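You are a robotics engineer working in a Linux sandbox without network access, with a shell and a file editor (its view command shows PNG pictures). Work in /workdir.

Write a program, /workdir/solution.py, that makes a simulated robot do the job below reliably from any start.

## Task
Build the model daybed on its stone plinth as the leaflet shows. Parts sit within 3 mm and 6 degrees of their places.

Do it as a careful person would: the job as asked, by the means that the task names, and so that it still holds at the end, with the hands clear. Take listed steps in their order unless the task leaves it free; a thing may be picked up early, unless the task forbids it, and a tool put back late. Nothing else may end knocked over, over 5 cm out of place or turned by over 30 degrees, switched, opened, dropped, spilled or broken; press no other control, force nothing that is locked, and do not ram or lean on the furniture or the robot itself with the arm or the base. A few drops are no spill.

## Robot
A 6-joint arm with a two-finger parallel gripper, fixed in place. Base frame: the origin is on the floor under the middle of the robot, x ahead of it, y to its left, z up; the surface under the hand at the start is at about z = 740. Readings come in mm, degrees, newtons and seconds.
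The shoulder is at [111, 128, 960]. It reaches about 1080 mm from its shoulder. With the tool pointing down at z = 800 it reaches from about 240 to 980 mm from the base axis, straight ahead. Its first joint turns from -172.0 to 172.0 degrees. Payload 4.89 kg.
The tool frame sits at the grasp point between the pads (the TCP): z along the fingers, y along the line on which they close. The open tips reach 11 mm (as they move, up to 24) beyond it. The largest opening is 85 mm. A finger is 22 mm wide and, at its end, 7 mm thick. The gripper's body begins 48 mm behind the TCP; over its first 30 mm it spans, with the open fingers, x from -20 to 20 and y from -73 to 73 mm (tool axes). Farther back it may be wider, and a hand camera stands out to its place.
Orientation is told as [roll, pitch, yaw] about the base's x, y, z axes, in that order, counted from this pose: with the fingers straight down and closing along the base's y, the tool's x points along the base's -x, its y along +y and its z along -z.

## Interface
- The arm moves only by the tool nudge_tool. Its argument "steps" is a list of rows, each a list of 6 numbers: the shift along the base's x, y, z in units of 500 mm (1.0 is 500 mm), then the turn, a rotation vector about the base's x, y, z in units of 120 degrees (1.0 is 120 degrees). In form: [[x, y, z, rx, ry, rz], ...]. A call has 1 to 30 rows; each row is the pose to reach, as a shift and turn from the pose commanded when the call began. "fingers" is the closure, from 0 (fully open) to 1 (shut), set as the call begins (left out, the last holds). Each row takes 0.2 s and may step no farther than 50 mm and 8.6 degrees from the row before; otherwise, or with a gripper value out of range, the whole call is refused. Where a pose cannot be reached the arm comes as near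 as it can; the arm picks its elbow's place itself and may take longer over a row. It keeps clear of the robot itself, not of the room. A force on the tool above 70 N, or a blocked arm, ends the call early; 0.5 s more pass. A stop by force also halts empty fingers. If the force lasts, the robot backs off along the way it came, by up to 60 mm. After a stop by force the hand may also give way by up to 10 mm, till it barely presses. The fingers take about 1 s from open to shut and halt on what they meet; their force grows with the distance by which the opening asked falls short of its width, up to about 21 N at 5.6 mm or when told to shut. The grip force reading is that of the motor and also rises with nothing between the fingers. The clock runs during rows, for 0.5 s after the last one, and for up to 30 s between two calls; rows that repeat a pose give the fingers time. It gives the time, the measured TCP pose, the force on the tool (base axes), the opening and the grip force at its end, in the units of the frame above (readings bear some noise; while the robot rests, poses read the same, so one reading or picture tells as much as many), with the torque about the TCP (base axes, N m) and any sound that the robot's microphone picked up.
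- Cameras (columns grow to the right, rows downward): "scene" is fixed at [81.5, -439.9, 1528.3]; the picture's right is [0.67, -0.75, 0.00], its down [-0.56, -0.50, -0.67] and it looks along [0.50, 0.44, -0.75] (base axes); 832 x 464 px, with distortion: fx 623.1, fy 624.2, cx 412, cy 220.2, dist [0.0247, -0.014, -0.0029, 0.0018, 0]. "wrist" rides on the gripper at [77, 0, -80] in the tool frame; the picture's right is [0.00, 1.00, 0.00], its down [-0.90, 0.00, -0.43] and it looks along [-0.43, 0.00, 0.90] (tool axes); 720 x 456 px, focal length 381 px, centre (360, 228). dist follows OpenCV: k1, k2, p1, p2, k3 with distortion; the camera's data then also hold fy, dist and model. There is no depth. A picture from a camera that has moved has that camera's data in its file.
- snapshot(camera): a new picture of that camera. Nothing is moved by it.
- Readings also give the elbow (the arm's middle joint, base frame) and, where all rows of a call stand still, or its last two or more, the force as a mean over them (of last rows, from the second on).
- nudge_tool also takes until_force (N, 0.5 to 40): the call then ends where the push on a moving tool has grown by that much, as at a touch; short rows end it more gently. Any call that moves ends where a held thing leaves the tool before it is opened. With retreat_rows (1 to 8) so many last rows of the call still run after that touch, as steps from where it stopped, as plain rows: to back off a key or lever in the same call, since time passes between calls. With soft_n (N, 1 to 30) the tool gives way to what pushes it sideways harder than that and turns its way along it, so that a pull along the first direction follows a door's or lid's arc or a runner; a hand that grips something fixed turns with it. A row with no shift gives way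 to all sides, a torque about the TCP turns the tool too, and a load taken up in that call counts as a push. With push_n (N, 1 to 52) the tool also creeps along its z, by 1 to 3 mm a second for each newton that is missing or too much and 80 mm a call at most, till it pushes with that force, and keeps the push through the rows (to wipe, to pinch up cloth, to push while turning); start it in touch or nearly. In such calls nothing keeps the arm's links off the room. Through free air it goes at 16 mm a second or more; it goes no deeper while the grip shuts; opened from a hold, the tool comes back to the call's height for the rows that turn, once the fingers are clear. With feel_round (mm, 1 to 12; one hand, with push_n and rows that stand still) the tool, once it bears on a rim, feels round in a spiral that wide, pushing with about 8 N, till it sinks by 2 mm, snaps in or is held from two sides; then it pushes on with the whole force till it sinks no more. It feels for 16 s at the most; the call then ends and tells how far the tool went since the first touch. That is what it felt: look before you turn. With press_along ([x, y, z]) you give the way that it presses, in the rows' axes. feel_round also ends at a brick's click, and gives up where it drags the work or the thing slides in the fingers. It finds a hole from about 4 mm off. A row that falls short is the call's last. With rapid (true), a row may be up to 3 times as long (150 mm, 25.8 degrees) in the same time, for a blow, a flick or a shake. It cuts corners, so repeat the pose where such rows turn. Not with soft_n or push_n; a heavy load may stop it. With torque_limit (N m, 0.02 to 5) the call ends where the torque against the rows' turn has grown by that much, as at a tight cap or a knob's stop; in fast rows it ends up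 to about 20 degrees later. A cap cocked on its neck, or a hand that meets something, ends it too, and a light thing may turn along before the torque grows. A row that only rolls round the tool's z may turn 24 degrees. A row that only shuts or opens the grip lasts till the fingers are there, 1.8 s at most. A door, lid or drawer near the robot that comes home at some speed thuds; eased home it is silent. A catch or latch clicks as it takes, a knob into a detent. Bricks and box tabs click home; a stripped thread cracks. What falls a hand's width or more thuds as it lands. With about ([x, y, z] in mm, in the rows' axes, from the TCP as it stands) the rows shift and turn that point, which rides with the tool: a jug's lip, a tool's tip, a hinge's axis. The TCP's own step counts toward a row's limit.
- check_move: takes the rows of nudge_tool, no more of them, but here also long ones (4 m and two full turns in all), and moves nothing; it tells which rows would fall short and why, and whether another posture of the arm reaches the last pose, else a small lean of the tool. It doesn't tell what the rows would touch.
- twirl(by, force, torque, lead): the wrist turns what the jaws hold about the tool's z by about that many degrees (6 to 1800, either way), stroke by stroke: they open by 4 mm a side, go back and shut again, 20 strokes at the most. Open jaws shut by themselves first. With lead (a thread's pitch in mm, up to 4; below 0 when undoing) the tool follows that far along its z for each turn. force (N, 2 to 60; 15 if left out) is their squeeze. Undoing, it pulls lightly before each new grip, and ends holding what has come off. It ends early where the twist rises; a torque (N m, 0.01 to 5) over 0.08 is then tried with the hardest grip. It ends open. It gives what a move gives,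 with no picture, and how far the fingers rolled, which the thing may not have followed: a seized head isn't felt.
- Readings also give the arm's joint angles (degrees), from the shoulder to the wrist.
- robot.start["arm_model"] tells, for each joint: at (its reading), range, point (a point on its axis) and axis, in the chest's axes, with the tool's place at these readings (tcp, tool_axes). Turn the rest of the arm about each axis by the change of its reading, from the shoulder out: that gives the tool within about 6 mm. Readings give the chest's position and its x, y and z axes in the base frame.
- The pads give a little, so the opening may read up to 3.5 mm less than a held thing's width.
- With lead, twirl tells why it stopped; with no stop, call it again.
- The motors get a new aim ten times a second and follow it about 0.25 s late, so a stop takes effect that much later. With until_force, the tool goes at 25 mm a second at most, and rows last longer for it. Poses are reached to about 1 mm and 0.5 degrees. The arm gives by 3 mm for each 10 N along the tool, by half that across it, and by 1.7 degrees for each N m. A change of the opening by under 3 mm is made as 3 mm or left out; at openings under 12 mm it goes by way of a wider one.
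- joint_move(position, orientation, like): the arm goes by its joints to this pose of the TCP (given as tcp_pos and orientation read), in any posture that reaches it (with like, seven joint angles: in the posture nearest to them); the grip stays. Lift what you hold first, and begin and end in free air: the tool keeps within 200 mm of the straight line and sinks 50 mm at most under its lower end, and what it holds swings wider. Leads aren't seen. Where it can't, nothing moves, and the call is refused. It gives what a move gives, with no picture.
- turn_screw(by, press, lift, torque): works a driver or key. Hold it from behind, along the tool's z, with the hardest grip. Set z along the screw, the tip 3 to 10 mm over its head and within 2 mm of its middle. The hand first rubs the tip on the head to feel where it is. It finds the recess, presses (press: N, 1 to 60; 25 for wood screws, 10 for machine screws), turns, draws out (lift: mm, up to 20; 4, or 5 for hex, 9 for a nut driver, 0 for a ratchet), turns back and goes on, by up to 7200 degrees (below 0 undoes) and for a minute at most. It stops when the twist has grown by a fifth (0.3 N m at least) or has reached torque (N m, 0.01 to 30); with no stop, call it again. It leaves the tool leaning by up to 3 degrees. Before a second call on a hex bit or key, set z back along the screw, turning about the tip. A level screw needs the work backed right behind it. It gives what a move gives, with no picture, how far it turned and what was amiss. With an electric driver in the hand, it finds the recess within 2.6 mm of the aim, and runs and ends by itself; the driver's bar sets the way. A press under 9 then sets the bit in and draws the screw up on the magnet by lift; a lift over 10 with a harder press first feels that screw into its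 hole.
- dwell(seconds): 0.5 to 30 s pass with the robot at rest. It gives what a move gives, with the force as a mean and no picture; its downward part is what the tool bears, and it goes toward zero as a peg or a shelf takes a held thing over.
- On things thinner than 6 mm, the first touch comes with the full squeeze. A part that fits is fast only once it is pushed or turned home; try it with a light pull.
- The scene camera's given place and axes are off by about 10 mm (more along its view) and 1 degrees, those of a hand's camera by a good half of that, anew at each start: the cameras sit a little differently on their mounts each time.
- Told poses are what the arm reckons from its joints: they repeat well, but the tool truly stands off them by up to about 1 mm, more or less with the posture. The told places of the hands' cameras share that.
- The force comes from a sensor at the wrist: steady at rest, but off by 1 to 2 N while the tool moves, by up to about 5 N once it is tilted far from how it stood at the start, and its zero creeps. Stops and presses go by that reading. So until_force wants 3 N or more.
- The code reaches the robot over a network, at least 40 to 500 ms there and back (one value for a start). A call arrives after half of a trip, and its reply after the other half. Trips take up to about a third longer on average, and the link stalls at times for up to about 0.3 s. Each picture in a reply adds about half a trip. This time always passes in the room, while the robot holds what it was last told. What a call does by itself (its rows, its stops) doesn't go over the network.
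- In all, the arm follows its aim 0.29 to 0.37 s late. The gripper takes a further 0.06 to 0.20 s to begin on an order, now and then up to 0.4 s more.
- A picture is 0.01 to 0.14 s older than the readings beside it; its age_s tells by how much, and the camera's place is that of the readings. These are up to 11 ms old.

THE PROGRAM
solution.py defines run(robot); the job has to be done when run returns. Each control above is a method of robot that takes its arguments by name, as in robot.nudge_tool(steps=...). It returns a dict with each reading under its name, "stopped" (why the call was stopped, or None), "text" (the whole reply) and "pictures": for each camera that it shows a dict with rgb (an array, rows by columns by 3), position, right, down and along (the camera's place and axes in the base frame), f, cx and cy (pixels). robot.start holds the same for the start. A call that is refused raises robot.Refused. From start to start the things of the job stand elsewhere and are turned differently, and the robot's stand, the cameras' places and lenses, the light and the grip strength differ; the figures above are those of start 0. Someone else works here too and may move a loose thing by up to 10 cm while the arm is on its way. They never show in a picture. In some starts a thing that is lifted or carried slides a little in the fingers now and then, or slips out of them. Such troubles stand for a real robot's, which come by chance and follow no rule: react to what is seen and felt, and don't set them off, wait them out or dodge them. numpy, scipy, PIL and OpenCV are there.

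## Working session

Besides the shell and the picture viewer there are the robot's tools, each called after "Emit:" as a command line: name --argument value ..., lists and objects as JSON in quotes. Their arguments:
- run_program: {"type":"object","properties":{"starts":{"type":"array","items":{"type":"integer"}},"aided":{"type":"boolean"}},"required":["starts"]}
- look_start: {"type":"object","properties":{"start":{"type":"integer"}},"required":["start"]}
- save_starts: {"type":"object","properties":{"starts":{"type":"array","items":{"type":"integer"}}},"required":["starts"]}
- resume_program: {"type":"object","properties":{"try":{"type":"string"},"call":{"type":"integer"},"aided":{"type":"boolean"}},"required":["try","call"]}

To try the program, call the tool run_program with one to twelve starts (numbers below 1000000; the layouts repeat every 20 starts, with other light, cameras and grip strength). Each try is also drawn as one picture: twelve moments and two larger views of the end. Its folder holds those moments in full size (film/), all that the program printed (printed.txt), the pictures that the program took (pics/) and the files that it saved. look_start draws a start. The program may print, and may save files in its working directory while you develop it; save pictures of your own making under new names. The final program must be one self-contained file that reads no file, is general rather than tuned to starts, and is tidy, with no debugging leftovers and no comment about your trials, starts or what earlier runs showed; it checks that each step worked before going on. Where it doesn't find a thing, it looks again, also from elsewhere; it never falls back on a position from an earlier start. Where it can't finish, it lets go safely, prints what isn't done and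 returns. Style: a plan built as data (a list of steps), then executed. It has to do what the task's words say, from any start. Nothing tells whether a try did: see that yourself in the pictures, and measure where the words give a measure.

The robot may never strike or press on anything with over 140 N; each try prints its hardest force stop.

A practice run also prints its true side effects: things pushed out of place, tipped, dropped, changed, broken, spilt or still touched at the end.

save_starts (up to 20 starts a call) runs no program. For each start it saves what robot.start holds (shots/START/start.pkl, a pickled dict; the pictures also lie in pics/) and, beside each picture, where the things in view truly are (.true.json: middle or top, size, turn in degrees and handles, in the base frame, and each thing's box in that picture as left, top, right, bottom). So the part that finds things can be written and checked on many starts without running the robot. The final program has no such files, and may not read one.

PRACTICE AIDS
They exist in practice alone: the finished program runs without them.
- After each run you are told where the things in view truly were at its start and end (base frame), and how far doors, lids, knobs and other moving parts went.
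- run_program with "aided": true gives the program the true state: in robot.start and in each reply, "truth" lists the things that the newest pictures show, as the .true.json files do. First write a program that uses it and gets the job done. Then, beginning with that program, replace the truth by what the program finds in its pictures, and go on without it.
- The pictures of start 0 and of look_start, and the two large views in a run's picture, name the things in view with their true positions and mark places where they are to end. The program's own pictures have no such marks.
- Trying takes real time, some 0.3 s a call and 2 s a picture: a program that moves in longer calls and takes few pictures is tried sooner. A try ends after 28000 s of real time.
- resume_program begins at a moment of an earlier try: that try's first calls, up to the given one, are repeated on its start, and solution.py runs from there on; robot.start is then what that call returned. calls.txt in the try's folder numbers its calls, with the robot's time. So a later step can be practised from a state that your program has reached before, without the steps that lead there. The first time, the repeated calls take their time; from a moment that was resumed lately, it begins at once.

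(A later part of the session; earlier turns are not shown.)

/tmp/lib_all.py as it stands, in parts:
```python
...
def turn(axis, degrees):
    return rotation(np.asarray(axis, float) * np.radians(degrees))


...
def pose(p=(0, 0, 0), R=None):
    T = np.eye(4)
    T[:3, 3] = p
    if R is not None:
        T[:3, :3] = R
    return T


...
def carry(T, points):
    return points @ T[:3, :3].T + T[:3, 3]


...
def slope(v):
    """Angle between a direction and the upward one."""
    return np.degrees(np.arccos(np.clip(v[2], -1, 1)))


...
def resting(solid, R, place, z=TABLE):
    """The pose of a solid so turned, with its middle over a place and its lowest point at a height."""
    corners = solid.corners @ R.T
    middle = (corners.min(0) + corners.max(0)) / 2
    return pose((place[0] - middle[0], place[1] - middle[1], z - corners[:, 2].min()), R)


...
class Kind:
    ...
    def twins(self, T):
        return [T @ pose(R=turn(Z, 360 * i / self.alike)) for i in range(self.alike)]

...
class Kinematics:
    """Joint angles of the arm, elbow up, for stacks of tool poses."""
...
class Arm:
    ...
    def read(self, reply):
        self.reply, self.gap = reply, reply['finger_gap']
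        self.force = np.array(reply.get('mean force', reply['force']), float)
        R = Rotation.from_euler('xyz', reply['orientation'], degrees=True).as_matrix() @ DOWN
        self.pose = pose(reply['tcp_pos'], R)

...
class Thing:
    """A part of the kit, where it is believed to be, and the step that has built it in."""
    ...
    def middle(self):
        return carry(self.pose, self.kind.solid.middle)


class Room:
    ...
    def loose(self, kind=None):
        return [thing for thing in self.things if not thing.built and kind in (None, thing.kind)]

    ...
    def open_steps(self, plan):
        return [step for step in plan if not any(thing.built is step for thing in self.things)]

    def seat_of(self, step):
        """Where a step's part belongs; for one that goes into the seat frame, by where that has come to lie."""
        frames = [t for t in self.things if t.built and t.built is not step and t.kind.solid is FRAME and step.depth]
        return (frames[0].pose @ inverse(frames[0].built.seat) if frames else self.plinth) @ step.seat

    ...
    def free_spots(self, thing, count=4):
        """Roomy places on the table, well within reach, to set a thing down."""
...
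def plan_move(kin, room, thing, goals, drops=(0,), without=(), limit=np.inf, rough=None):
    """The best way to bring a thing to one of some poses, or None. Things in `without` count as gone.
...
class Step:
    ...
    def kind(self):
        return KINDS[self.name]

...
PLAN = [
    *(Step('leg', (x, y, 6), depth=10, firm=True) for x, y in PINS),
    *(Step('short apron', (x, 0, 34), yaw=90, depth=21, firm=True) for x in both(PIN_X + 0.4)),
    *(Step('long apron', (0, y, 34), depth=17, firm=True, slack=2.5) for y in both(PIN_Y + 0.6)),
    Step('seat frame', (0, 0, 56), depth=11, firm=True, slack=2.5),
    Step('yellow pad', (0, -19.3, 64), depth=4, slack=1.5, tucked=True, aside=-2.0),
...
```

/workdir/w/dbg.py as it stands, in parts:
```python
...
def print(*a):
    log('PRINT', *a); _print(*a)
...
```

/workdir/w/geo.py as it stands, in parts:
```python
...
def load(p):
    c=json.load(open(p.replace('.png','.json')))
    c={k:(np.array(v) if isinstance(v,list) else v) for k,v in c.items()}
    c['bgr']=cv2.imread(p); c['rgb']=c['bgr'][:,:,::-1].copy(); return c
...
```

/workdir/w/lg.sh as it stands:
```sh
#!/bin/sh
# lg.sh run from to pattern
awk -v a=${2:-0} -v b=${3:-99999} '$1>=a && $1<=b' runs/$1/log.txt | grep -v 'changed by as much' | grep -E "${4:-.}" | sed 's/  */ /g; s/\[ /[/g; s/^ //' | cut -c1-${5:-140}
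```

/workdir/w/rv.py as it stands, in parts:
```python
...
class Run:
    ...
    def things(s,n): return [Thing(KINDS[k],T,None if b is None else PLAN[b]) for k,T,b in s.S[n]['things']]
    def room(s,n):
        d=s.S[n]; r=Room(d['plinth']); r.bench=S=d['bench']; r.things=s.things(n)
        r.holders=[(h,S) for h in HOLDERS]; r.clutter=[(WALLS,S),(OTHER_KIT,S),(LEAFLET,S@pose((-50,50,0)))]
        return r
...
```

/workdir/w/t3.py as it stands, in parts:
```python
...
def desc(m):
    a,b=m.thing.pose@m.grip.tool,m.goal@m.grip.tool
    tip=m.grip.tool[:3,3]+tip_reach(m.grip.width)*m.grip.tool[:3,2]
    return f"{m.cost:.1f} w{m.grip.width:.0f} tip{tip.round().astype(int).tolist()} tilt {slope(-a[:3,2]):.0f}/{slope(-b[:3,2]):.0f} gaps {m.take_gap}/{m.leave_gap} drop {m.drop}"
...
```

Emit:
run_program --starts '[41,43,44,45,47,48,49,50]'

```text
start 41: the program ran to its end; ended at 1024 s after 529 calls; force stops 0; side effects: none; picture: runs/027_start41/film.png
truly, at the start (base frame, mm): stone plinth middle [596.0, 139.0, 748.0], turned 26.0 degrees; model leg middle [559.0, 306.0, 770.0], turned -171.0 degrees; model leg middle [860.0, -20.0, 770.0], turned 58.0 degrees; model leg middle [696.0, -210.0, 770.0], turned -64.0 degrees; model leg middle [678.0, -153.0, 770.0], turned -178.0 degrees; short apron middle [916.0, -129.0, 756.0], turned -125.0 degrees; long apron middle [850.0, 183.0, 756.0], turned -90.0 degrees; short apron middle [1035.0, -145.0, 751.0], turned -68.0 degrees; long apron middle [900.0, 183.0, 756.0], turned -90.0 degrees; seat frame middle [805.0, 405.0, 746.0], turned 6.0 degrees; yellow model pad middle [847.0, 529.0, 746.0], turned 0.0 degrees; red model pad middle [745.0, 594.0, 746.0], turned 6.0 degrees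; model backrest middle [955.0, 183.0, 764.0], turned -90.0 degrees; model armrest middle [705.0, -66.0, 760.0], turned 0.0 degrees; model armrest middle [705.0, -112.0, 760.0], turned 0.0 degrees; model bolster middle [934.0, -210.0, 747.0], turned -88.0 degrees
truly, at the end (base frame, mm): stone plinth middle [596.0, 139.0, 748.0], turned 26.0 degrees; model leg middle [483.0, 134.0, 776.0], turned 26.0 degrees; model leg middle [522.0, 53.0, 776.0], turned 116.0 degrees; model leg middle [709.0, 144.0, 776.0], turned -154.0 degrees; short apron middle [503.0, 93.0, 785.0], turned 116.0 degrees; long apron middle [616.0, 98.0, 785.0], turned 26.0 degrees; long apron middle [577.0, 179.0, 785.0], turned 26.0 degrees; seat frame middle [597.0, 139.0, 802.0], turned 26.0 degrees; yellow model pad middle [605.0, 121.0, 810.0], turned 26.0 degrees; red model pad middle [589.0, 155.0, 810.0], turned 26.0 degrees; model backrest middle [575.0, 181.0, 820.0], turned -154.0 degrees; model armrest middle [694.0, 180.0, 816.0], turned 116.0 degrees; model armrest middle [504.0, 87.0, 816.0], turned 117.0 degrees; model bolster middle [672.0, 176.0, 823.0], turned 26.0 degrees; model cushion middle [552.0, 116.0, 823.0], turned -64.0 degrees; model bolster middle [519.0, 100.0, 823.0], turned -153.0 degrees

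start 43: the program ran to its end; ended at 866 s after 464 calls; force stops 0; side effects: none; picture: runs/027_start43/film.png
truly, at the start (base frame, mm): stone plinth middle [626.0, 185.0, 748.0], turned -92.0 degrees; model leg middle [769.0, 17.0, 770.0], turned -104.0 degrees; model leg middle [526.0, -137.0, 770.0], turned 76.0 degrees; model leg middle [724.0, -127.0, 770.0], turned 95.0 degrees; model leg middle [470.0, 140.0, 770.0], turned -146.0 degrees; short apron middle [925.0, -171.0, 751.0], turned -70.0 degrees; long apron middle [750.0, 183.0, 756.0], turned -90.0 degrees; short apron middle [838.0, -49.0, 754.0], turned -149.0 degrees; long apron middle [800.0, 183.0, 756.0], turned -90.0 degrees; seat frame middle [633.0, 412.0, 746.0], turned 3.0 degrees; model backrest middle [855.0, 183.0, 764.0], turned -90.0 degrees; model armrest middle [605.0, -66.0, 760.0], turned 0.0 degrees; model armrest middle [605.0, -112.0, 760.0], turned 0.0 degrees; model bolster middle [729.0, -67.0, 747.0], turned -94.0 degrees; model cushion middle [629.0, -164.0, 747.0], turned -73.0 degrees; model bolster middle [795.0, -150.0, 747.0], turned -11.0 degrees
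truly, at the end (base frame, mm): stone plinth middle [626.0, 185.0, 748.0], turned -92.0 degrees; model leg middle [668.0, 80.0, 776.0], turned -2.0 degrees; model leg middle [585.0, 291.0, 776.0], turned 88.0 degrees; model leg middle [578.0, 83.0, 776.0], turned 88.0 degrees; long apron middle [672.0, 185.0, 785.0], turned 88.0 degrees; short apron middle [623.0, 82.0, 785.0], turned 178.0 degrees; long apron middle [581.0, 188.0, 785.0], turned 88.0 degrees; seat frame middle [627.0, 186.0, 802.0], turned -92.0 degrees; yellow model pad middle [607.0, 186.0, 810.0], turned 88.0 degrees; red model pad middle [645.0, 186.0, 810.0], turned -92.0 degrees; model backrest middle [674.0, 185.0, 820.0], turned -92.0 degrees; model armrest middle [619.0, 80.0, 816.0], turned -2.0 degrees; model armrest middle [625.0, 292.0, 816.0], turned -2.0 degrees; model bolster middle [624.0, 100.0, 823.0], turned -92.0 degrees; model cushion middle [628.0, 234.0, 823.0], turned -91.0 degrees; model bolster middle [630.0, 272.0, 823.0], turned -92.0 degrees

start 44: the program ran to its end; ended at 941 s after 519 calls; force stops 0; side effects: none; picture: runs/027_start44/film.png
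truly, at the start (base frame, mm): stone plinth middle [576.0, 96.0, 748.0], turned -91.0 degrees; model leg middle [475.0, -84.0, 770.0], turned -109.0 degrees; model leg middle [452.0, 41.0, 770.0], turned -37.0 degrees; model leg middle [781.0, -151.0, 773.0], turned -158.0 degrees; model leg middle [732.0, -95.0, 757.0], turned 2.0 degrees; short apron middle [778.0, -249.0, 749.0], turned 129.0 degrees; long apron middle [700.0, 83.0, 756.0], turned -90.0 degrees; short apron middle [876.0, -247.0, 751.0], turned -81.0 degrees; long apron middle [750.0, 83.0, 756.0], turned -90.0 degrees; seat frame middle [609.0, 314.0, 746.0], turned -1.0 degrees; yellow model pad middle [550.0, 415.0, 746.0], turned 3.0 degrees; red model pad middle [558.0, 484.0, 746.0], turned -2.0 degrees; model backrest middle [805.0, 83.0, 764.0], turned -90.0 degrees; model armrest middle [555.0, -166.0, 760.0], turned 0.0 degrees; model armrest middle [555.0, -212.0, 760.0], turned 0.0 degrees; model bolster middle [742.0, -59.0, 747.0], turned -89.0 degrees
truly, at the end (base frame, mm): stone plinth middle [576.0, 96.0, 748.0], turned -91.0 degrees; long apron middle [622.0, 95.0, 785.0], turned 89.0 degrees; seat frame middle [576.0, 97.0, 802.0], turned -91.0 degrees; yellow model pad middle [556.0, 98.0, 810.0], turned 89.0 degrees; red model pad middle [594.0, 97.0, 810.0], turned 89.0 degrees; model backrest middle [623.0, 97.0, 820.0], turned -91.0 degrees; model armrest middle [573.0, 203.0, 816.0], turned -2.0 degrees; model armrest middle [569.0, -8.0, 816.0], turned -1.0 degrees; model bolster middle [574.0, 11.0, 823.0], turned 88.0 degrees; model cushion middle [575.0, 47.0, 823.0], turned -1.0 degrees; model bolster middle [578.0, 183.0, 823.0], turned -92.0 degrees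; model cushion middle [577.0, 146.0, 823.0], turned -2.0 degrees; model table middle [576.0, 97.0, 828.0], turned -91.0 degrees; daybed leaflet middle [953.0, 89.0, 873.0], turned -92.0 degrees

start 45: the program ran to its end; ended at 884 s after 537 calls; force stops 0; side effects: none; picture: runs/027_start45/film.png
truly, at the start (base frame, mm): stone plinth middle [681.0, -12.0, 748.0], turned -90.0 degrees; model leg middle [580.0, -94.0, 770.0], turned 111.0 degrees; model leg middle [740.0, -400.0, 770.0], turned 18.0 degrees; model leg middle [426.0, -62.0, 770.0], turned 172.0 degrees; model leg middle [547.0, -46.0, 770.0], turned 126.0 degrees; short apron middle [647.0, -201.0, 763.0], turned -35.0 degrees; long apron middle [800.0, -17.0, 756.0], turned -90.0 degrees; short apron middle [931.0, -387.0, 751.0], turned -98.0 degrees; long apron middle [850.0, -17.0, 756.0], turned -90.0 degrees; seat frame middle [655.0, 211.0, 746.0], turned 2.0 degrees; yellow model pad middle [887.0, 263.0, 746.0], turned 165.0 degrees; red model pad middle [660.0, 355.0, 746.0], turned 19.0 degrees; model backrest middle [905.0, -17.0, 764.0], turned -90.0 degrees; model armrest middle [655.0, -266.0, 760.0], turned 0.0 degrees; model armrest middle [655.0, -312.0, 760.0], turned 0.0 degrees; model bolster middle [512.0, -136.0, 747.0], turned -151.0 degrees
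truly, at the end (base frame, mm): stone plinth middle [681.0, -12.0, 748.0], turned -90.0 degrees; model leg middle [635.0, 92.0, 776.0], turned -180.0 degrees; model leg middle [637.0, -117.0, 776.0], turned 0.0 degrees; model leg middle [727.0, -116.0, 776.0], turned -180.0 degrees; short apron middle [682.0, -116.0, 785.0], turned 0.0 degrees; long apron middle [636.0, -13.0, 785.0], turned 90.0 degrees; seat frame middle [681.0, -12.0, 802.0], turned -89.0 degrees; yellow model pad middle [662.0, -12.0, 810.0], turned -89.0 degrees; red model pad middle [699.0, -13.0, 810.0], turned -89.0 degrees; model backrest middle [728.0, -11.0, 820.0], turned -89.0 degrees; model armrest middle [675.0, 94.0, 816.0], turned 1.0 degrees; model armrest middle [677.0, -119.0, 816.0], turned 1.0 degrees; model bolster middle [682.0, -98.0, 823.0], turned -89.0 degrees; model cushion middle [681.0, 37.0, 823.0], turned -88.0 degrees; model bolster middle [679.0, 74.0, 823.0], turned -89.0 degrees; model cushion middle [681.0, -61.0, 823.0], turned 91.0 degrees
Trying again: the short apron is not in the fingers
Trying again: the cushion is not in the fingers

start 47: the program ran to its end; ended at 970 s after 452 calls; force stops 0; side effects: none; picture: runs/027_start47/film.png
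truly, at the start (base frame, mm): stone plinth middle [508.0, -461.0, 748.0], turned -135.0 degrees; model leg middle [270.0, -776.0, 770.0], turned 33.0 degrees; model leg middle [564.0, -832.0, 770.0], turned 30.0 degrees; model leg middle [304.0, -807.0, 770.0], turned 115.0 degrees; model leg middle [423.0, -399.0, 770.0], turned -43.0 degrees; short apron middle [468.0, -914.0, 751.0], turned -158.0 degrees; long apron middle [369.0, -300.0, 751.0], turned -173.0 degrees; short apron middle [433.0, -749.0, 754.0], turned 39.0 degrees; long apron middle [624.0, -578.0, 756.0], turned -135.0 degrees; seat frame middle [698.0, -359.0, 746.0], turned -45.0 degrees; yellow model pad middle [722.0, -208.0, 746.0], turned 128.0 degrees; red model pad middle [833.0, -209.0, 746.0], turned -39.0 degrees; model backrest middle [663.0, -617.0, 764.0], turned -135.0 degrees; model armrest middle [310.0, -616.0, 760.0], turned -45.0 degrees; model armrest middle [278.0, -648.0, 760.0], turned -45.0 degrees; model bolster middle [205.0, -490.0, 747.0], turned -74.0 degrees
truly, at the end (base frame, mm): stone plinth middle [508.0, -461.0, 748.0], turned -135.0 degrees; model leg middle [466.0, -567.0, 776.0], turned 136.0 degrees; model leg middle [402.0, -503.0, 776.0], turned -135.0 degrees; model leg middle [549.0, -356.0, 776.0], turned 46.0 degrees; short apron middle [434.0, -535.0, 785.0], turned -44.0 degrees; long apron middle [540.0, -493.0, 785.0], turned 45.0 degrees; long apron middle [475.0, -429.0, 785.0], turned 45.0 degrees; seat frame middle [507.0, -461.0, 802.0], turned -135.0 degrees; yellow model pad middle [493.0, -448.0, 810.0], turned 45.0 degrees; red model pad middle [520.0, -474.0, 810.0], turned -135.0 degrees; model backrest middle [540.0, -494.0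, 820.0], turned -135.0 degrees; model armrest middle [429.0, -533.0, 816.0], turned -44.0 degrees; model armrest middle [579.0, -383.0, 816.0], turned -45.0 degrees; model bolster middle [446.0, -522.0, 823.0], turned -134.0 degrees; model cushion middle [472.0, -496.0, 823.0], turned -135.0 degrees; model bolster middle [568.0, -401.0, 823.0], turned 45.0 degrees

start 48: the program ran to its end; ended at 856 s after 486 calls; force stops 0; side effects: none; picture: runs/027_start48/film.png
truly, at the start (base frame, mm): stone plinth middle [525.0, 137.0, 748.0], turned 130.0 degrees; model leg middle [543.0, -120.0, 770.0], turned 119.0 degrees; model leg middle [694.0, 145.0, 770.0], turned -89.0 degrees; model leg middle [583.0, -208.0, 770.0], turned 55.0 degrees; model leg middle [703.0, -90.0, 770.0], turned -96.0 degrees; short apron middle [758.0, 10.0, 751.0], turned -7.0 degrees; long apron middle [800.0, 133.0, 756.0], turned -90.0 degrees; short apron middle [878.0, -81.0, 757.0], turned 129.0 degrees; long apron middle [850.0, 133.0, 756.0], turned -90.0 degrees; seat frame middle [767.0, 368.0, 746.0], turned 1.0 degrees; yellow model pad middle [697.0, 475.0, 746.0], turned -2.0 degrees; red model pad middle [697.0, 539.0, 746.0], turned -4.0 degrees; model backrest middle [905.0, 133.0, 764.0], turned -90.0 degrees; model armrest middle [655.0, -116.0, 760.0], turned 0.0 degrees; model armrest middle [655.0, -162.0, 760.0], turned 0.0 degrees; model bolster middle [783.0, -120.0, 747.0], turned -63.0 degrees
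truly, at the end (base frame, mm): stone plinth middle [525.0, 137.0, 748.0], turned 130.0 degrees; model leg middle [557.0, 28.0, 776.0], turned -50.0 degrees; model leg middle [627.0, 86.0, 776.0], turned 40.0 degrees; model leg middle [424.0, 188.0, 776.0], turned 40.0 degrees; long apron middle [490.0, 109.0, 785.0], turned -50.0 degrees; seat frame middle [526.0, 137.0, 802.0], turned 130.0 degrees; yellow model pad middle [542.0, 149.0, 810.0], turned -50.0 degrees; red model pad middle [512.0, 125.0, 810.0], turned -50.0 degrees; model backrest middle [490.0, 108.0, 820.0], turned -50.0 degrees; model armrest middle [462.0, 222.0, 816.0], turned -140.0 degrees; model armrest middle [598.0, 59.0, 816.0], turned -140.0 degrees; model bolster middle [582.0, 71.0, 823.0], turned -50.0 degrees; model cushion middle [494.0, 175.0, 823.0], turned -140.0 degrees; model bolster middle [471.0, 202.0, 823.0], turned 131.0 degrees; model cushion middle [559.0, 97.0, 823.0], turned -140.0 degrees; model table middle [525.0, 136.0, 828.0], turned -50.0 degrees

start 49: the program ran to its end; ended at 964 s after 494 calls; force stops 0; side effects: none; picture: runs/027_start49/film.png
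truly, at the start (base frame, mm): stone plinth middle [685.0, 33.0, 748.0], turned -90.0 degrees; model leg middle [504.0, 50.0, 770.0], turned -152.0 degrees; model leg middle [843.0, 176.0, 770.0], turned 180.0 degrees; model leg middle [548.0, -35.0, 770.0], turned 44.0 degrees; model leg middle [845.0, -107.0, 770.0], turned -86.0 degrees; short apron middle [865.0, -192.0, 761.0], turned -90.0 degrees; long apron middle [800.0, 33.0, 756.0], turned -90.0 degrees; short apron middle [952.0, -250.0, 748.0], turned -85.0 degrees; long apron middle [850.0, 33.0, 756.0], turned -90.0 degrees; seat frame middle [701.0, 261.0, 746.0], turned -2.0 degrees; yellow model pad middle [729.0, 368.0, 746.0], turned 2.0 degrees; red model pad middle [723.0, 444.0, 746.0], turned 0.0 degrees; model backrest middle [905.0, 33.0, 764.0], turned -90.0 degrees; model armrest middle [655.0, -216.0, 760.0], turned 0.0 degrees; model armrest middle [655.0, -262.0, 760.0], turned 0.0 degrees; model bolster middle [791.0, -227.0, 747.0], turned -118.0 degrees
truly, at the end (base frame, mm): stone plinth middle [685.0, 33.0, 748.0], turned -90.0 degrees; model leg middle [730.0, -71.0, 776.0], turned 180.0 degrees; model leg middle [640.0, -71.0, 776.0], turned 180.0 degrees; model leg middle [640.0, 137.0, 776.0], turned -180.0 degrees; short apron middle [685.0, -72.0, 785.0], turned 0.0 degrees; long apron middle [640.0, 32.0, 785.0], turned 90.0 degrees; seat frame middle [685.0, 33.0, 802.0], turned -90.0 degrees; yellow model pad middle [666.0, 32.0, 810.0], turned -90.0 degrees; red model pad middle [703.0, 32.0, 810.0], turned -90.0 degrees; model backrest middle [732.0, 33.0, 820.0], turned -90.0 degrees; model armrest middle [680.0, 139.0, 816.0], turned 0.0 degrees; model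 armrest middle [681.0, -73.0, 816.0], turned 0.0 degrees; model bolster middle [684.0, 119.0, 823.0], turned -90.0 degrees; model cushion middle [686.0, -17.0, 823.0], turned -90.0 degrees; model bolster middle [685.0, -53.0, 823.0], turned -90.0 degrees; model cushion middle [685.0, 83.0, 823.0], turned 90.0 degrees

start 50: the program ran to its end; ended at 1138 s after 583 calls; force stops 0; side effects: none; picture: runs/027_start50/film.png
truly, at the start (base frame, mm): stone plinth middle [518.0, 143.0, 748.0], turned 178.0 degrees; model leg middle [569.0, -282.0, 770.0], turned 113.0 degrees; model leg middle [718.0, -76.0, 770.0], turned -57.0 degrees; model leg middle [536.0, 22.0, 770.0], turned 143.0 degrees; model leg middle [795.0, -138.0, 773.0], turned 68.0 degrees; short apron middle [764.0, -269.0, 751.0], turned -13.0 degrees; long apron middle [700.0, 83.0, 756.0], turned -90.0 degrees; short apron middle [732.0, -177.0, 751.0], turned -80.0 degrees; long apron middle [750.0, 83.0, 756.0], turned -90.0 degrees; seat frame middle [659.0, 289.0, 746.0], turned 1.0 degrees; yellow model pad middle [715.0, 412.0, 746.0], turned -5.0 degrees; red model pad middle [464.0, 374.0, 746.0], turned 82.0 degrees; model backrest middle [805.0, 83.0, 764.0], turned -90.0 degrees; model armrest middle [555.0, -166.0, 760.0], turned 0.0 degrees; model armrest middle [555.0, -212.0, 760.0], turned 0.0 degrees; model bolster middle [390.0, -2.0, 747.0], turned -103.0 degrees
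truly, at the end (base frame, mm): stone plinth middle [518.0, 143.0, 748.0], turned 178.0 degrees; model leg middle [621.0, 96.0, 776.0], turned -91.0 degrees; model leg middle [415.0, 192.0, 776.0], turned -2.0 degrees; model leg middle [623.0, 185.0, 776.0], turned 178.0 degrees; model leg middle [413.0, 102.0, 776.0], turned -92.0 degrees; short apron middle [623.0, 140.0, 785.0], turned -92.0 degrees; long apron middle [742.0, 115.0, 766.0], turned -96.0 degrees; short apron middle [413.0, 146.0, 785.0], turned -92.0 degrees; long apron middle [519.0, 189.0, 785.0], turned -2.0 degrees; seat frame middle [649.0, 371.0, 746.0], turned -180.0 degrees; yellow model pad middle [319.0, 344.0, 746.0], turned 30.0 degrees; red model pad middle [464.0, 374.0, 746.0], turned 82.0 degrees; model backrest middle [805.0, 83.0, 764.0], turned -90.0 degrees; model armrest middle [555.0, -166.0, 760.0], turned 0.0 degrees; model armrest middle [555.0, -212.0, 760.0], turned 0.0 degrees; model bolster middle [390.0, -2.0, 747.0], turned -103.0 degrees
Trying again: the short apron is not in the fingers
Trying again: the long apron is not in the fingers
Trying again: the seat frame is not in the fingers
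Trying again: the cushion is not in the fingers
Giving up: a part cannot be brought into a good position. Not put in: long apron, seat frame, yellow pad, red pad, bolster, bolster, low table, cushion, cushion, backrest, armrest, armrest
```

```bash
cd /workdir; w/lg.sh 027_start50 250 1200 'STEP|shove|park|check (long|seat)|found|combed|took|set down|PRINT|lost|CRASH' 170
```

```text
255.6 #062 took short -0.17 error [0.32 -0.57 0.18] gap 18.00 force [0.87 1.12 -0.72]
267.2 #064 set down 0.28 [0.4 0.6 0.8]
283.8 #068 STEP leg (104.00 -45.00 6) from [718. -76. 771.] cost 0.1 w18 tip[0, 4, 19] tilt 0/0 gaps 36/30 drop 0.0
298.0 #069 took short 0.49 error [0.22 -0.81 0.49] gap 18.00 force [-0.32 0.12 0.16]
317.2 #075 STEP leg (104.00 45.00 6) from [321. -415. 771.] cost 0.1 w18 tip[4, 0, 19] tilt 0/0 gaps 36/30 drop 0.0
329.1 #076 took short 0.27 error [0.06 0.38 0.37] gap 18.00 force [-0.79 0.1 -0.08]
344.3 #081 STEP short apron (-104.40 0 34) from [764. -269. 751.] cost 0.1 w18 tip[0, 0, 9] tilt 0/0 gaps 36/30 drop 0.0
355.7 #082 took short 0.09 error [-0.14 -0.5 0.09] gap 0.00 force [-0.77 0.05 -0.13]
355.7 #082 !lost short apron [764.75 -269. 750.92] goal [622.38 139.24 774.31] gap 0.00
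360.6 #082 PRINT Trying again: the short apron is not in the fingers
373.5 #086 found short apron [828.79 -311.31 751. ] 166 tilt 0 0.93
373.5 #086 STEP short apron (-104.40 0 34) from [829. -311. 751.] cost 0.1 w18 tip[0, 0, 9] tilt 0/0 gaps 36/30 drop 0.0
388.5 #087 took short 0.00 error [-0.45 0.2 0. ] gap 18.00 force [-0.86 -0.29 0.23]
403.8 #091 STEP short apron (104.40 0 34) from [733. -177. 751.] cost 0.2 w18 tip[10, 0, 9] tilt 0/0 gaps 36/30 drop 0.0
412.3 #092 took short -0.49 error [-0.56 0.51 -0.59] gap 18.00 force [-0.64 0.08 -0.09]
426.9 #096 STEP long apron (0 -45.60 34) from [750. 83. 756.] cost 0.5 w18 tip[40, 0, 15] tilt 0/0 gaps 36/30 drop 0.0
437.1 #097 took short 1.11 error [0.03 0.01 1.11] gap 18.00 force [-0.63 0.16 0.48]
452.4 #101 STEP long apron (0 45.60 34) from [700. 83. 756.] cost 0.5 w18 tip[40, 0, 11] tilt 0/0 gaps 36/30 drop 0.0
462.2 #102 took short -0.38 error [-0.2 0.02 -0.18] gap 18.00 force [-1.17 0.05 0.21]
465.8 #103 !lost long apron [676.89 81.03 856.1 ] goal [516.35 97.43 773.78] gap 0.00
467.6 #103 PRINT Trying again: the long apron is not in the fingers
479.9 #107 check seat frame [659.31 289.03 746. ] [0.55 -0.02 0.14 0. -0. 0.04] 1.00
479.9 #107 found long apron [742.52 115.06 766.16] 84 tilt 174 0.87
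479.9 #107 STEP long apron (0 45.60 34) None
479.9 #107 park yellow pad from [716. 412. 746.] cost 0.3 w37 tip[30, 0, 2] tilt 0/0 gaps 55/49 drop 0
502.6 #108 took short -0.54 error [0.28 -0.4 -0.44] gap 36.70 force [-0.8 -0.4 0.33]
511.8 #110 set down -0.37 [-1.1 -0.3 0.3]
528.8 #114 STEP long apron (0 45.60 34) None
528.8 #114 park seat frame from [660. 289. 746.] cost 0.2 w14 tip[0, 0, 2] tilt 0/0 gaps 32/26 drop 0
546.7 #115 took short 0.75 error [0.21 -0.15 0.65] gap 14.10 force [-1.06 -0.11 0.53]
555.2 #117 set down 0.65 [-1.1 -0.2 0. ]
570.2 #121 check seat frame [724.2 383.63 746.65] [-0.16 -0.07 -0.33 -0. 0. -0.13] 0.98
570.2 #121 STEP long apron (0 45.60 34) None
570.2 #121 park seat frame from [724. 384. 746.] cost 0.2 w14 tip[0, 0, 2] tilt 0/0 gaps 32/26 drop 0
586.1 #122 took short 0.37 error [-0.36 0.67 0.47] gap 14.10 force [-0.97 -0.38 0.23]
595.1 #124 set down 0.24 [-1.2 0. -1. ]
611.3 #128 check seat frame [664.3 372.01 746.24] [-0.01 -0.26 0.29 -0. 0. -0.03] 0.95
611.3 #128 STEP long apron (0 45.60 34) None
611.3 #128 park seat frame from [664. 372. 746.] cost 0.2 w14 tip[0, 0, 2] tilt 0/0 gaps 32/26 drop 0
622.0 #129 took short 0.14 error [-0.38 0.06 0.24] gap 14.10 force [-1.15 -0.46 0.2 ]
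623.5 #129 !lost seat frame [664.37 372.1 805.98] goal [724. 384. 740.] gap 0.00
625.1 #129 PRINT Trying again: the seat frame is not in the fingers
638.7 #133 found seat frame [665.04 371.83 746. ] 90 tilt 0 0.98
638.7 #133 STEP long apron (0 45.60 34) None
638.7 #133 park cushion from [663. -186. 747.] cost 0.1 w36 tip[0, 0, 3] tilt 0/0 gaps 54/48 drop 0
661.3 #134 took short -0.44 error [0.39 -0.11 -0.34] gap 36.30 force [-1.35 -0.4 0.03]
662.9 #134 !lost cushion [661.81 -186.55 807.23] goal [400. -428. 740.] gap 28.40
664.4 #134 PRINT Trying again: the cushion is not in the fingers
677.5 #138 found cushion [662.02 -183.33 746.65] 98 tilt 0 0.73
677.5 #138 STEP long apron (0 45.60 34) None
677.5 #138 park seat frame from [665. 372. 746.] cost 0.2 w14 tip[0, 0, 2] tilt 0/0 gaps 32/26 drop 0
697.1 #139 took short -0.60 error [-0.1 0.24 -0.4 ] gap 14.10 force [-1.66 -0.29 -0.26]
706.2 #141 set down 0.72 [-1.3 -0.2 -0.5]
723.8 #145 check seat frame [652.04 371.74 746.72] [-0.04 0.02 -0.19 0. 0. -0.03] 0.97
723.8 #145 STEP long apron (0 45.60 34) None
723.8 #145 park seat frame from [652. 372. 746.] cost 0.2 w14 tip[0, 0, 2] tilt 0/0 gaps 32/26 drop 0
741.8 #146 took short 0.09 error [-0.63 -0.04 0.09] gap 14.10 force [-1.35 -0.57 0.07]
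750.9 #148 set down 0.38 [-1.7 -0.8 -0.8]
767.9 #152 check seat frame [652.78 372.43 746.38] [0.01 -0.13 0.1 -0. 0. 0.02] 0.98
767.9 #152 STEP long apron (0 45.60 34) None
767.9 #152 park seat frame from [653. 372. 746.] cost 0.2 w14 tip[0, 0, 2] tilt 0/0 gaps 32/26 drop 0
788.7 #153 took short -0.06 error [0.2 -0.02 -0.16] gap 14.10 force [-1.56 -0.17 -0.67]
796.9 #155 set down 0.38 [-1.2 -0.1 -0.4]
811.6 #159 check seat frame [647.73 371.66 746.38] [-0. -0.16 0.05 -0. 0. -0.01] 0.96
811.6 #159 STEP long apron (0 45.60 34) None
811.6 #159 park seat frame from [648. 371. 746.] cost 0.2 w14 tip[0, 0, 2] tilt 0/0 gaps 32/26 drop 0
833.0 #160 took short 0.02 error [-0.1 0.2 -0.08] gap 14.10 force [-1.26 -0.16 -0.1 ]
841.2 #162 set down 1.26 [-2.7 -0.9 3.2]
857.6 #166 check seat frame [720.15 384.06 746.15] [0.14 -0.21 0.3 0. 0. -0.11] 0.95
857.6 #166 STEP long apron (0 45.60 34) None
857.6 #166 park seat frame from [720. 384. 746.] cost 0.2 w14 tip[0, 0, 2] tilt 0/0 gaps 32/26 drop 0
873.1 #167 took short -0.01 error [-0.16 -0.1 0.09] gap 14.10 force [-1.48 -0.29 -0.06]
883.9 #169 set down 0.37 [-1.6 -0.5 -0.6]
903.8 #173 check seat frame [719.51 383.76 746.37] [-0.03 0.01 0.17 0. -0. -0.07] 0.95
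903.8 #173 STEP long apron (0 45.60 34) None
903.8 #173 park seat frame from [719. 384. 746.] cost 0.2 w14 tip[0, 0, 2] tilt 0/0 gaps 32/26 drop 0
923.8 #174 took short -0.49 error [0.18 0.26 -0.29] gap 14.10 force [-1.38 -0.65 -0.29]
935.5 #176 set down 0.34 [-1.2 -0.1 -0.8]
952.6 #180 check seat frame [720.43 383.88 746.34] [-0.06 0.34 0.2 -0. -0. -0.03] 0.96
952.6 #180 STEP long apron (0 45.60 34) None
952.6 #180 park seat frame from [720. 384. 746.] cost 0.2 w14 tip[0, 0, 2] tilt 0/0 gaps 32/26 drop 0
968.9 #181 took short 0.10 error [0.2 0.24 0.1 ] gap 14.10 force [-1.31 -0.01 -0.05]
977.1 #183 set down 0.47 [-0.9 -0.1 -0.9]
996.7 #187 check seat frame [719.49 384.24 746.47] [-0.14 0.01 -0.03 0. -0. -0.09] 0.95
996.7 #187 STEP long apron (0 45.60 34) None
996.7 #187 park seat frame from [719. 384. 746.] cost 0.2 w14 tip[0, 0, 2] tilt 0/0 gaps 32/26 drop 0
1015.4 #188 took short -0.02 error [0. -0.39 0.19] gap 14.10 force [-1.39 -0.12 -0.36]
1025.3 #190 set down 0.56 [-1.4 -0.2 -1.2]
1042.4 #194 check seat frame [720.59 384.19 746.56] [0.01 -0.11 -0.12 -0. -0. -0.03] 0.97
1042.4 #194 STEP long apron (0 45.60 34) None
1042.4 #194 park seat frame from [721. 384. 746.] cost 0.2 w14 tip[0, 0, 2] tilt 0/0 gaps 32/26 drop 0
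1060.5 #195 took short 0.36 error [-0.53 -0.03 0.36] gap 14.10 force [-1.57 -0.58 0.31]
1069.5 #197 set down 0.62 [-1.4 -0.6 0.2]
1087.1 #201 check seat frame [648.47 372.52 746.44] [-0.02 -0. -0.11 0. -0. -0.05] 0.98
1087.1 #201 STEP long apron (0 45.60 34) None
1087.1 #201 park seat frame from [648. 373. 746.] cost 0.2 w14 tip[0, 0, 2] tilt 0/0 gaps 32/26 drop 0
1104.5 #202 took short 0.41 error [-0.61 -0.15 0.51] gap 14.10 force [-0.82 -0.49 -0.42]
1118.3 #204 set down 0.69 [-1.3 -0.5 0.7]
1134.6 #208 check seat frame [648.81 372.03 746.51] [-0.04 -0.53 -0.1 0. 0. -0.05] 0.96
1134.6 #208 PRINT Giving up: a part cannot be brought into a good position. Not put in: long apron, seat frame, yellow pad, red pad, bolster, bolster, low table, cushion,
```

View /workdir/runs/027_start50/film.png

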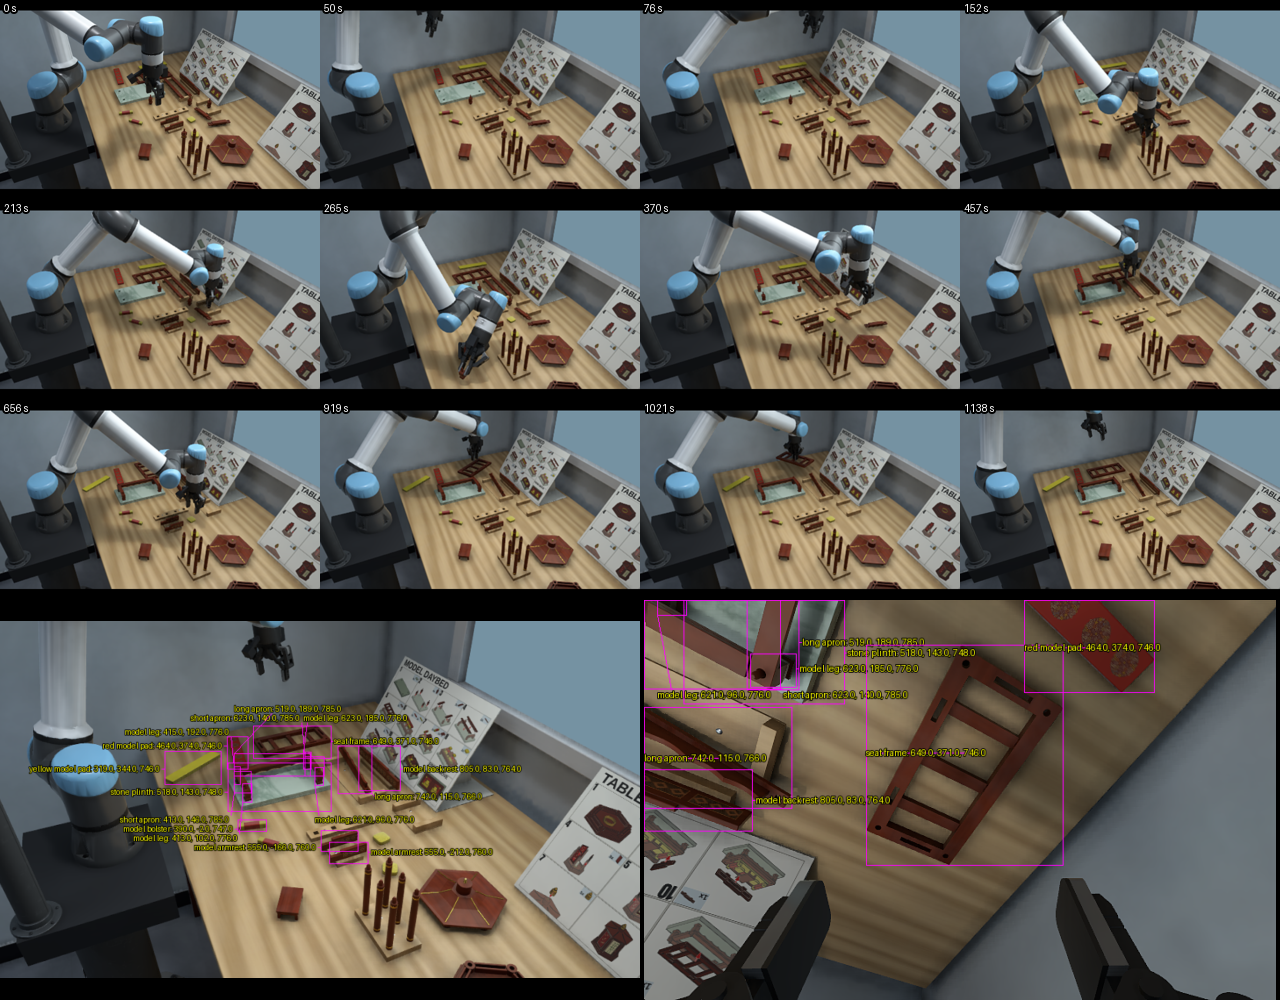

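```bash
cd /workdir && cat > w/t27.py <<'E'
import sys; A=sys.argv[1:]; sys.argv=sys.argv[:1]
exec(open('/workdir/w/rv.py').read().split("if __name__")[0])
exec(open('/workdir/w/t3.py').read().split("def desc")[1].split("if __name__")[0].join(["def desc",""]))
R=Run(A[0]); n=int(A[1]); room=R.room(n); st=int(A[0].split('start')[1])%20
kin=Kinematics(pickle.load(open(f'/workdir/shots/{st}/start.pkl','rb')))
step=room.open_steps(PLAN)[0]; things=room.loose(step.kind); th=things[0]; goals=step.kind.twins(room.seat_of(step))
print(step.name,[ (t.middle.round(),round(slope(t.pose[:3,2]))) for t in things])
print('spots',np.round(room.free_spots(th)))
t0=time.time()
ideal = [Thing(step.kind, resting(step.kind.solid, turn(Z, yaw), spot)) for spot in room.free_spots(th, 1) for yaw in (0, 120)]
print('ideal',[(m:=plan_move(kin, room, t, goals, step.drops, things)) and desc(m) for t in ideal],time.time()-t0)
for pl in (plan_parking,plan_rescue):
    m=pl(kin,room,th); print(pl.__name__,m and (desc(m),carry(m.goal,th.kind.solid.middle).round(),round(slope(m.goal[:3,2]))),time.time()-t0)
E
python3 w/t27.py 027_start50 108; python3 w/rv.py 027_start50 104 105 106 107 -w 2
```

```text
long apron [(array([743., 115., 766.]), 174)]
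spots []
ideal [] 0.0637960433959961
plan_parking None 4.652535438537598
plan_rescue None 8.189821720123291
```

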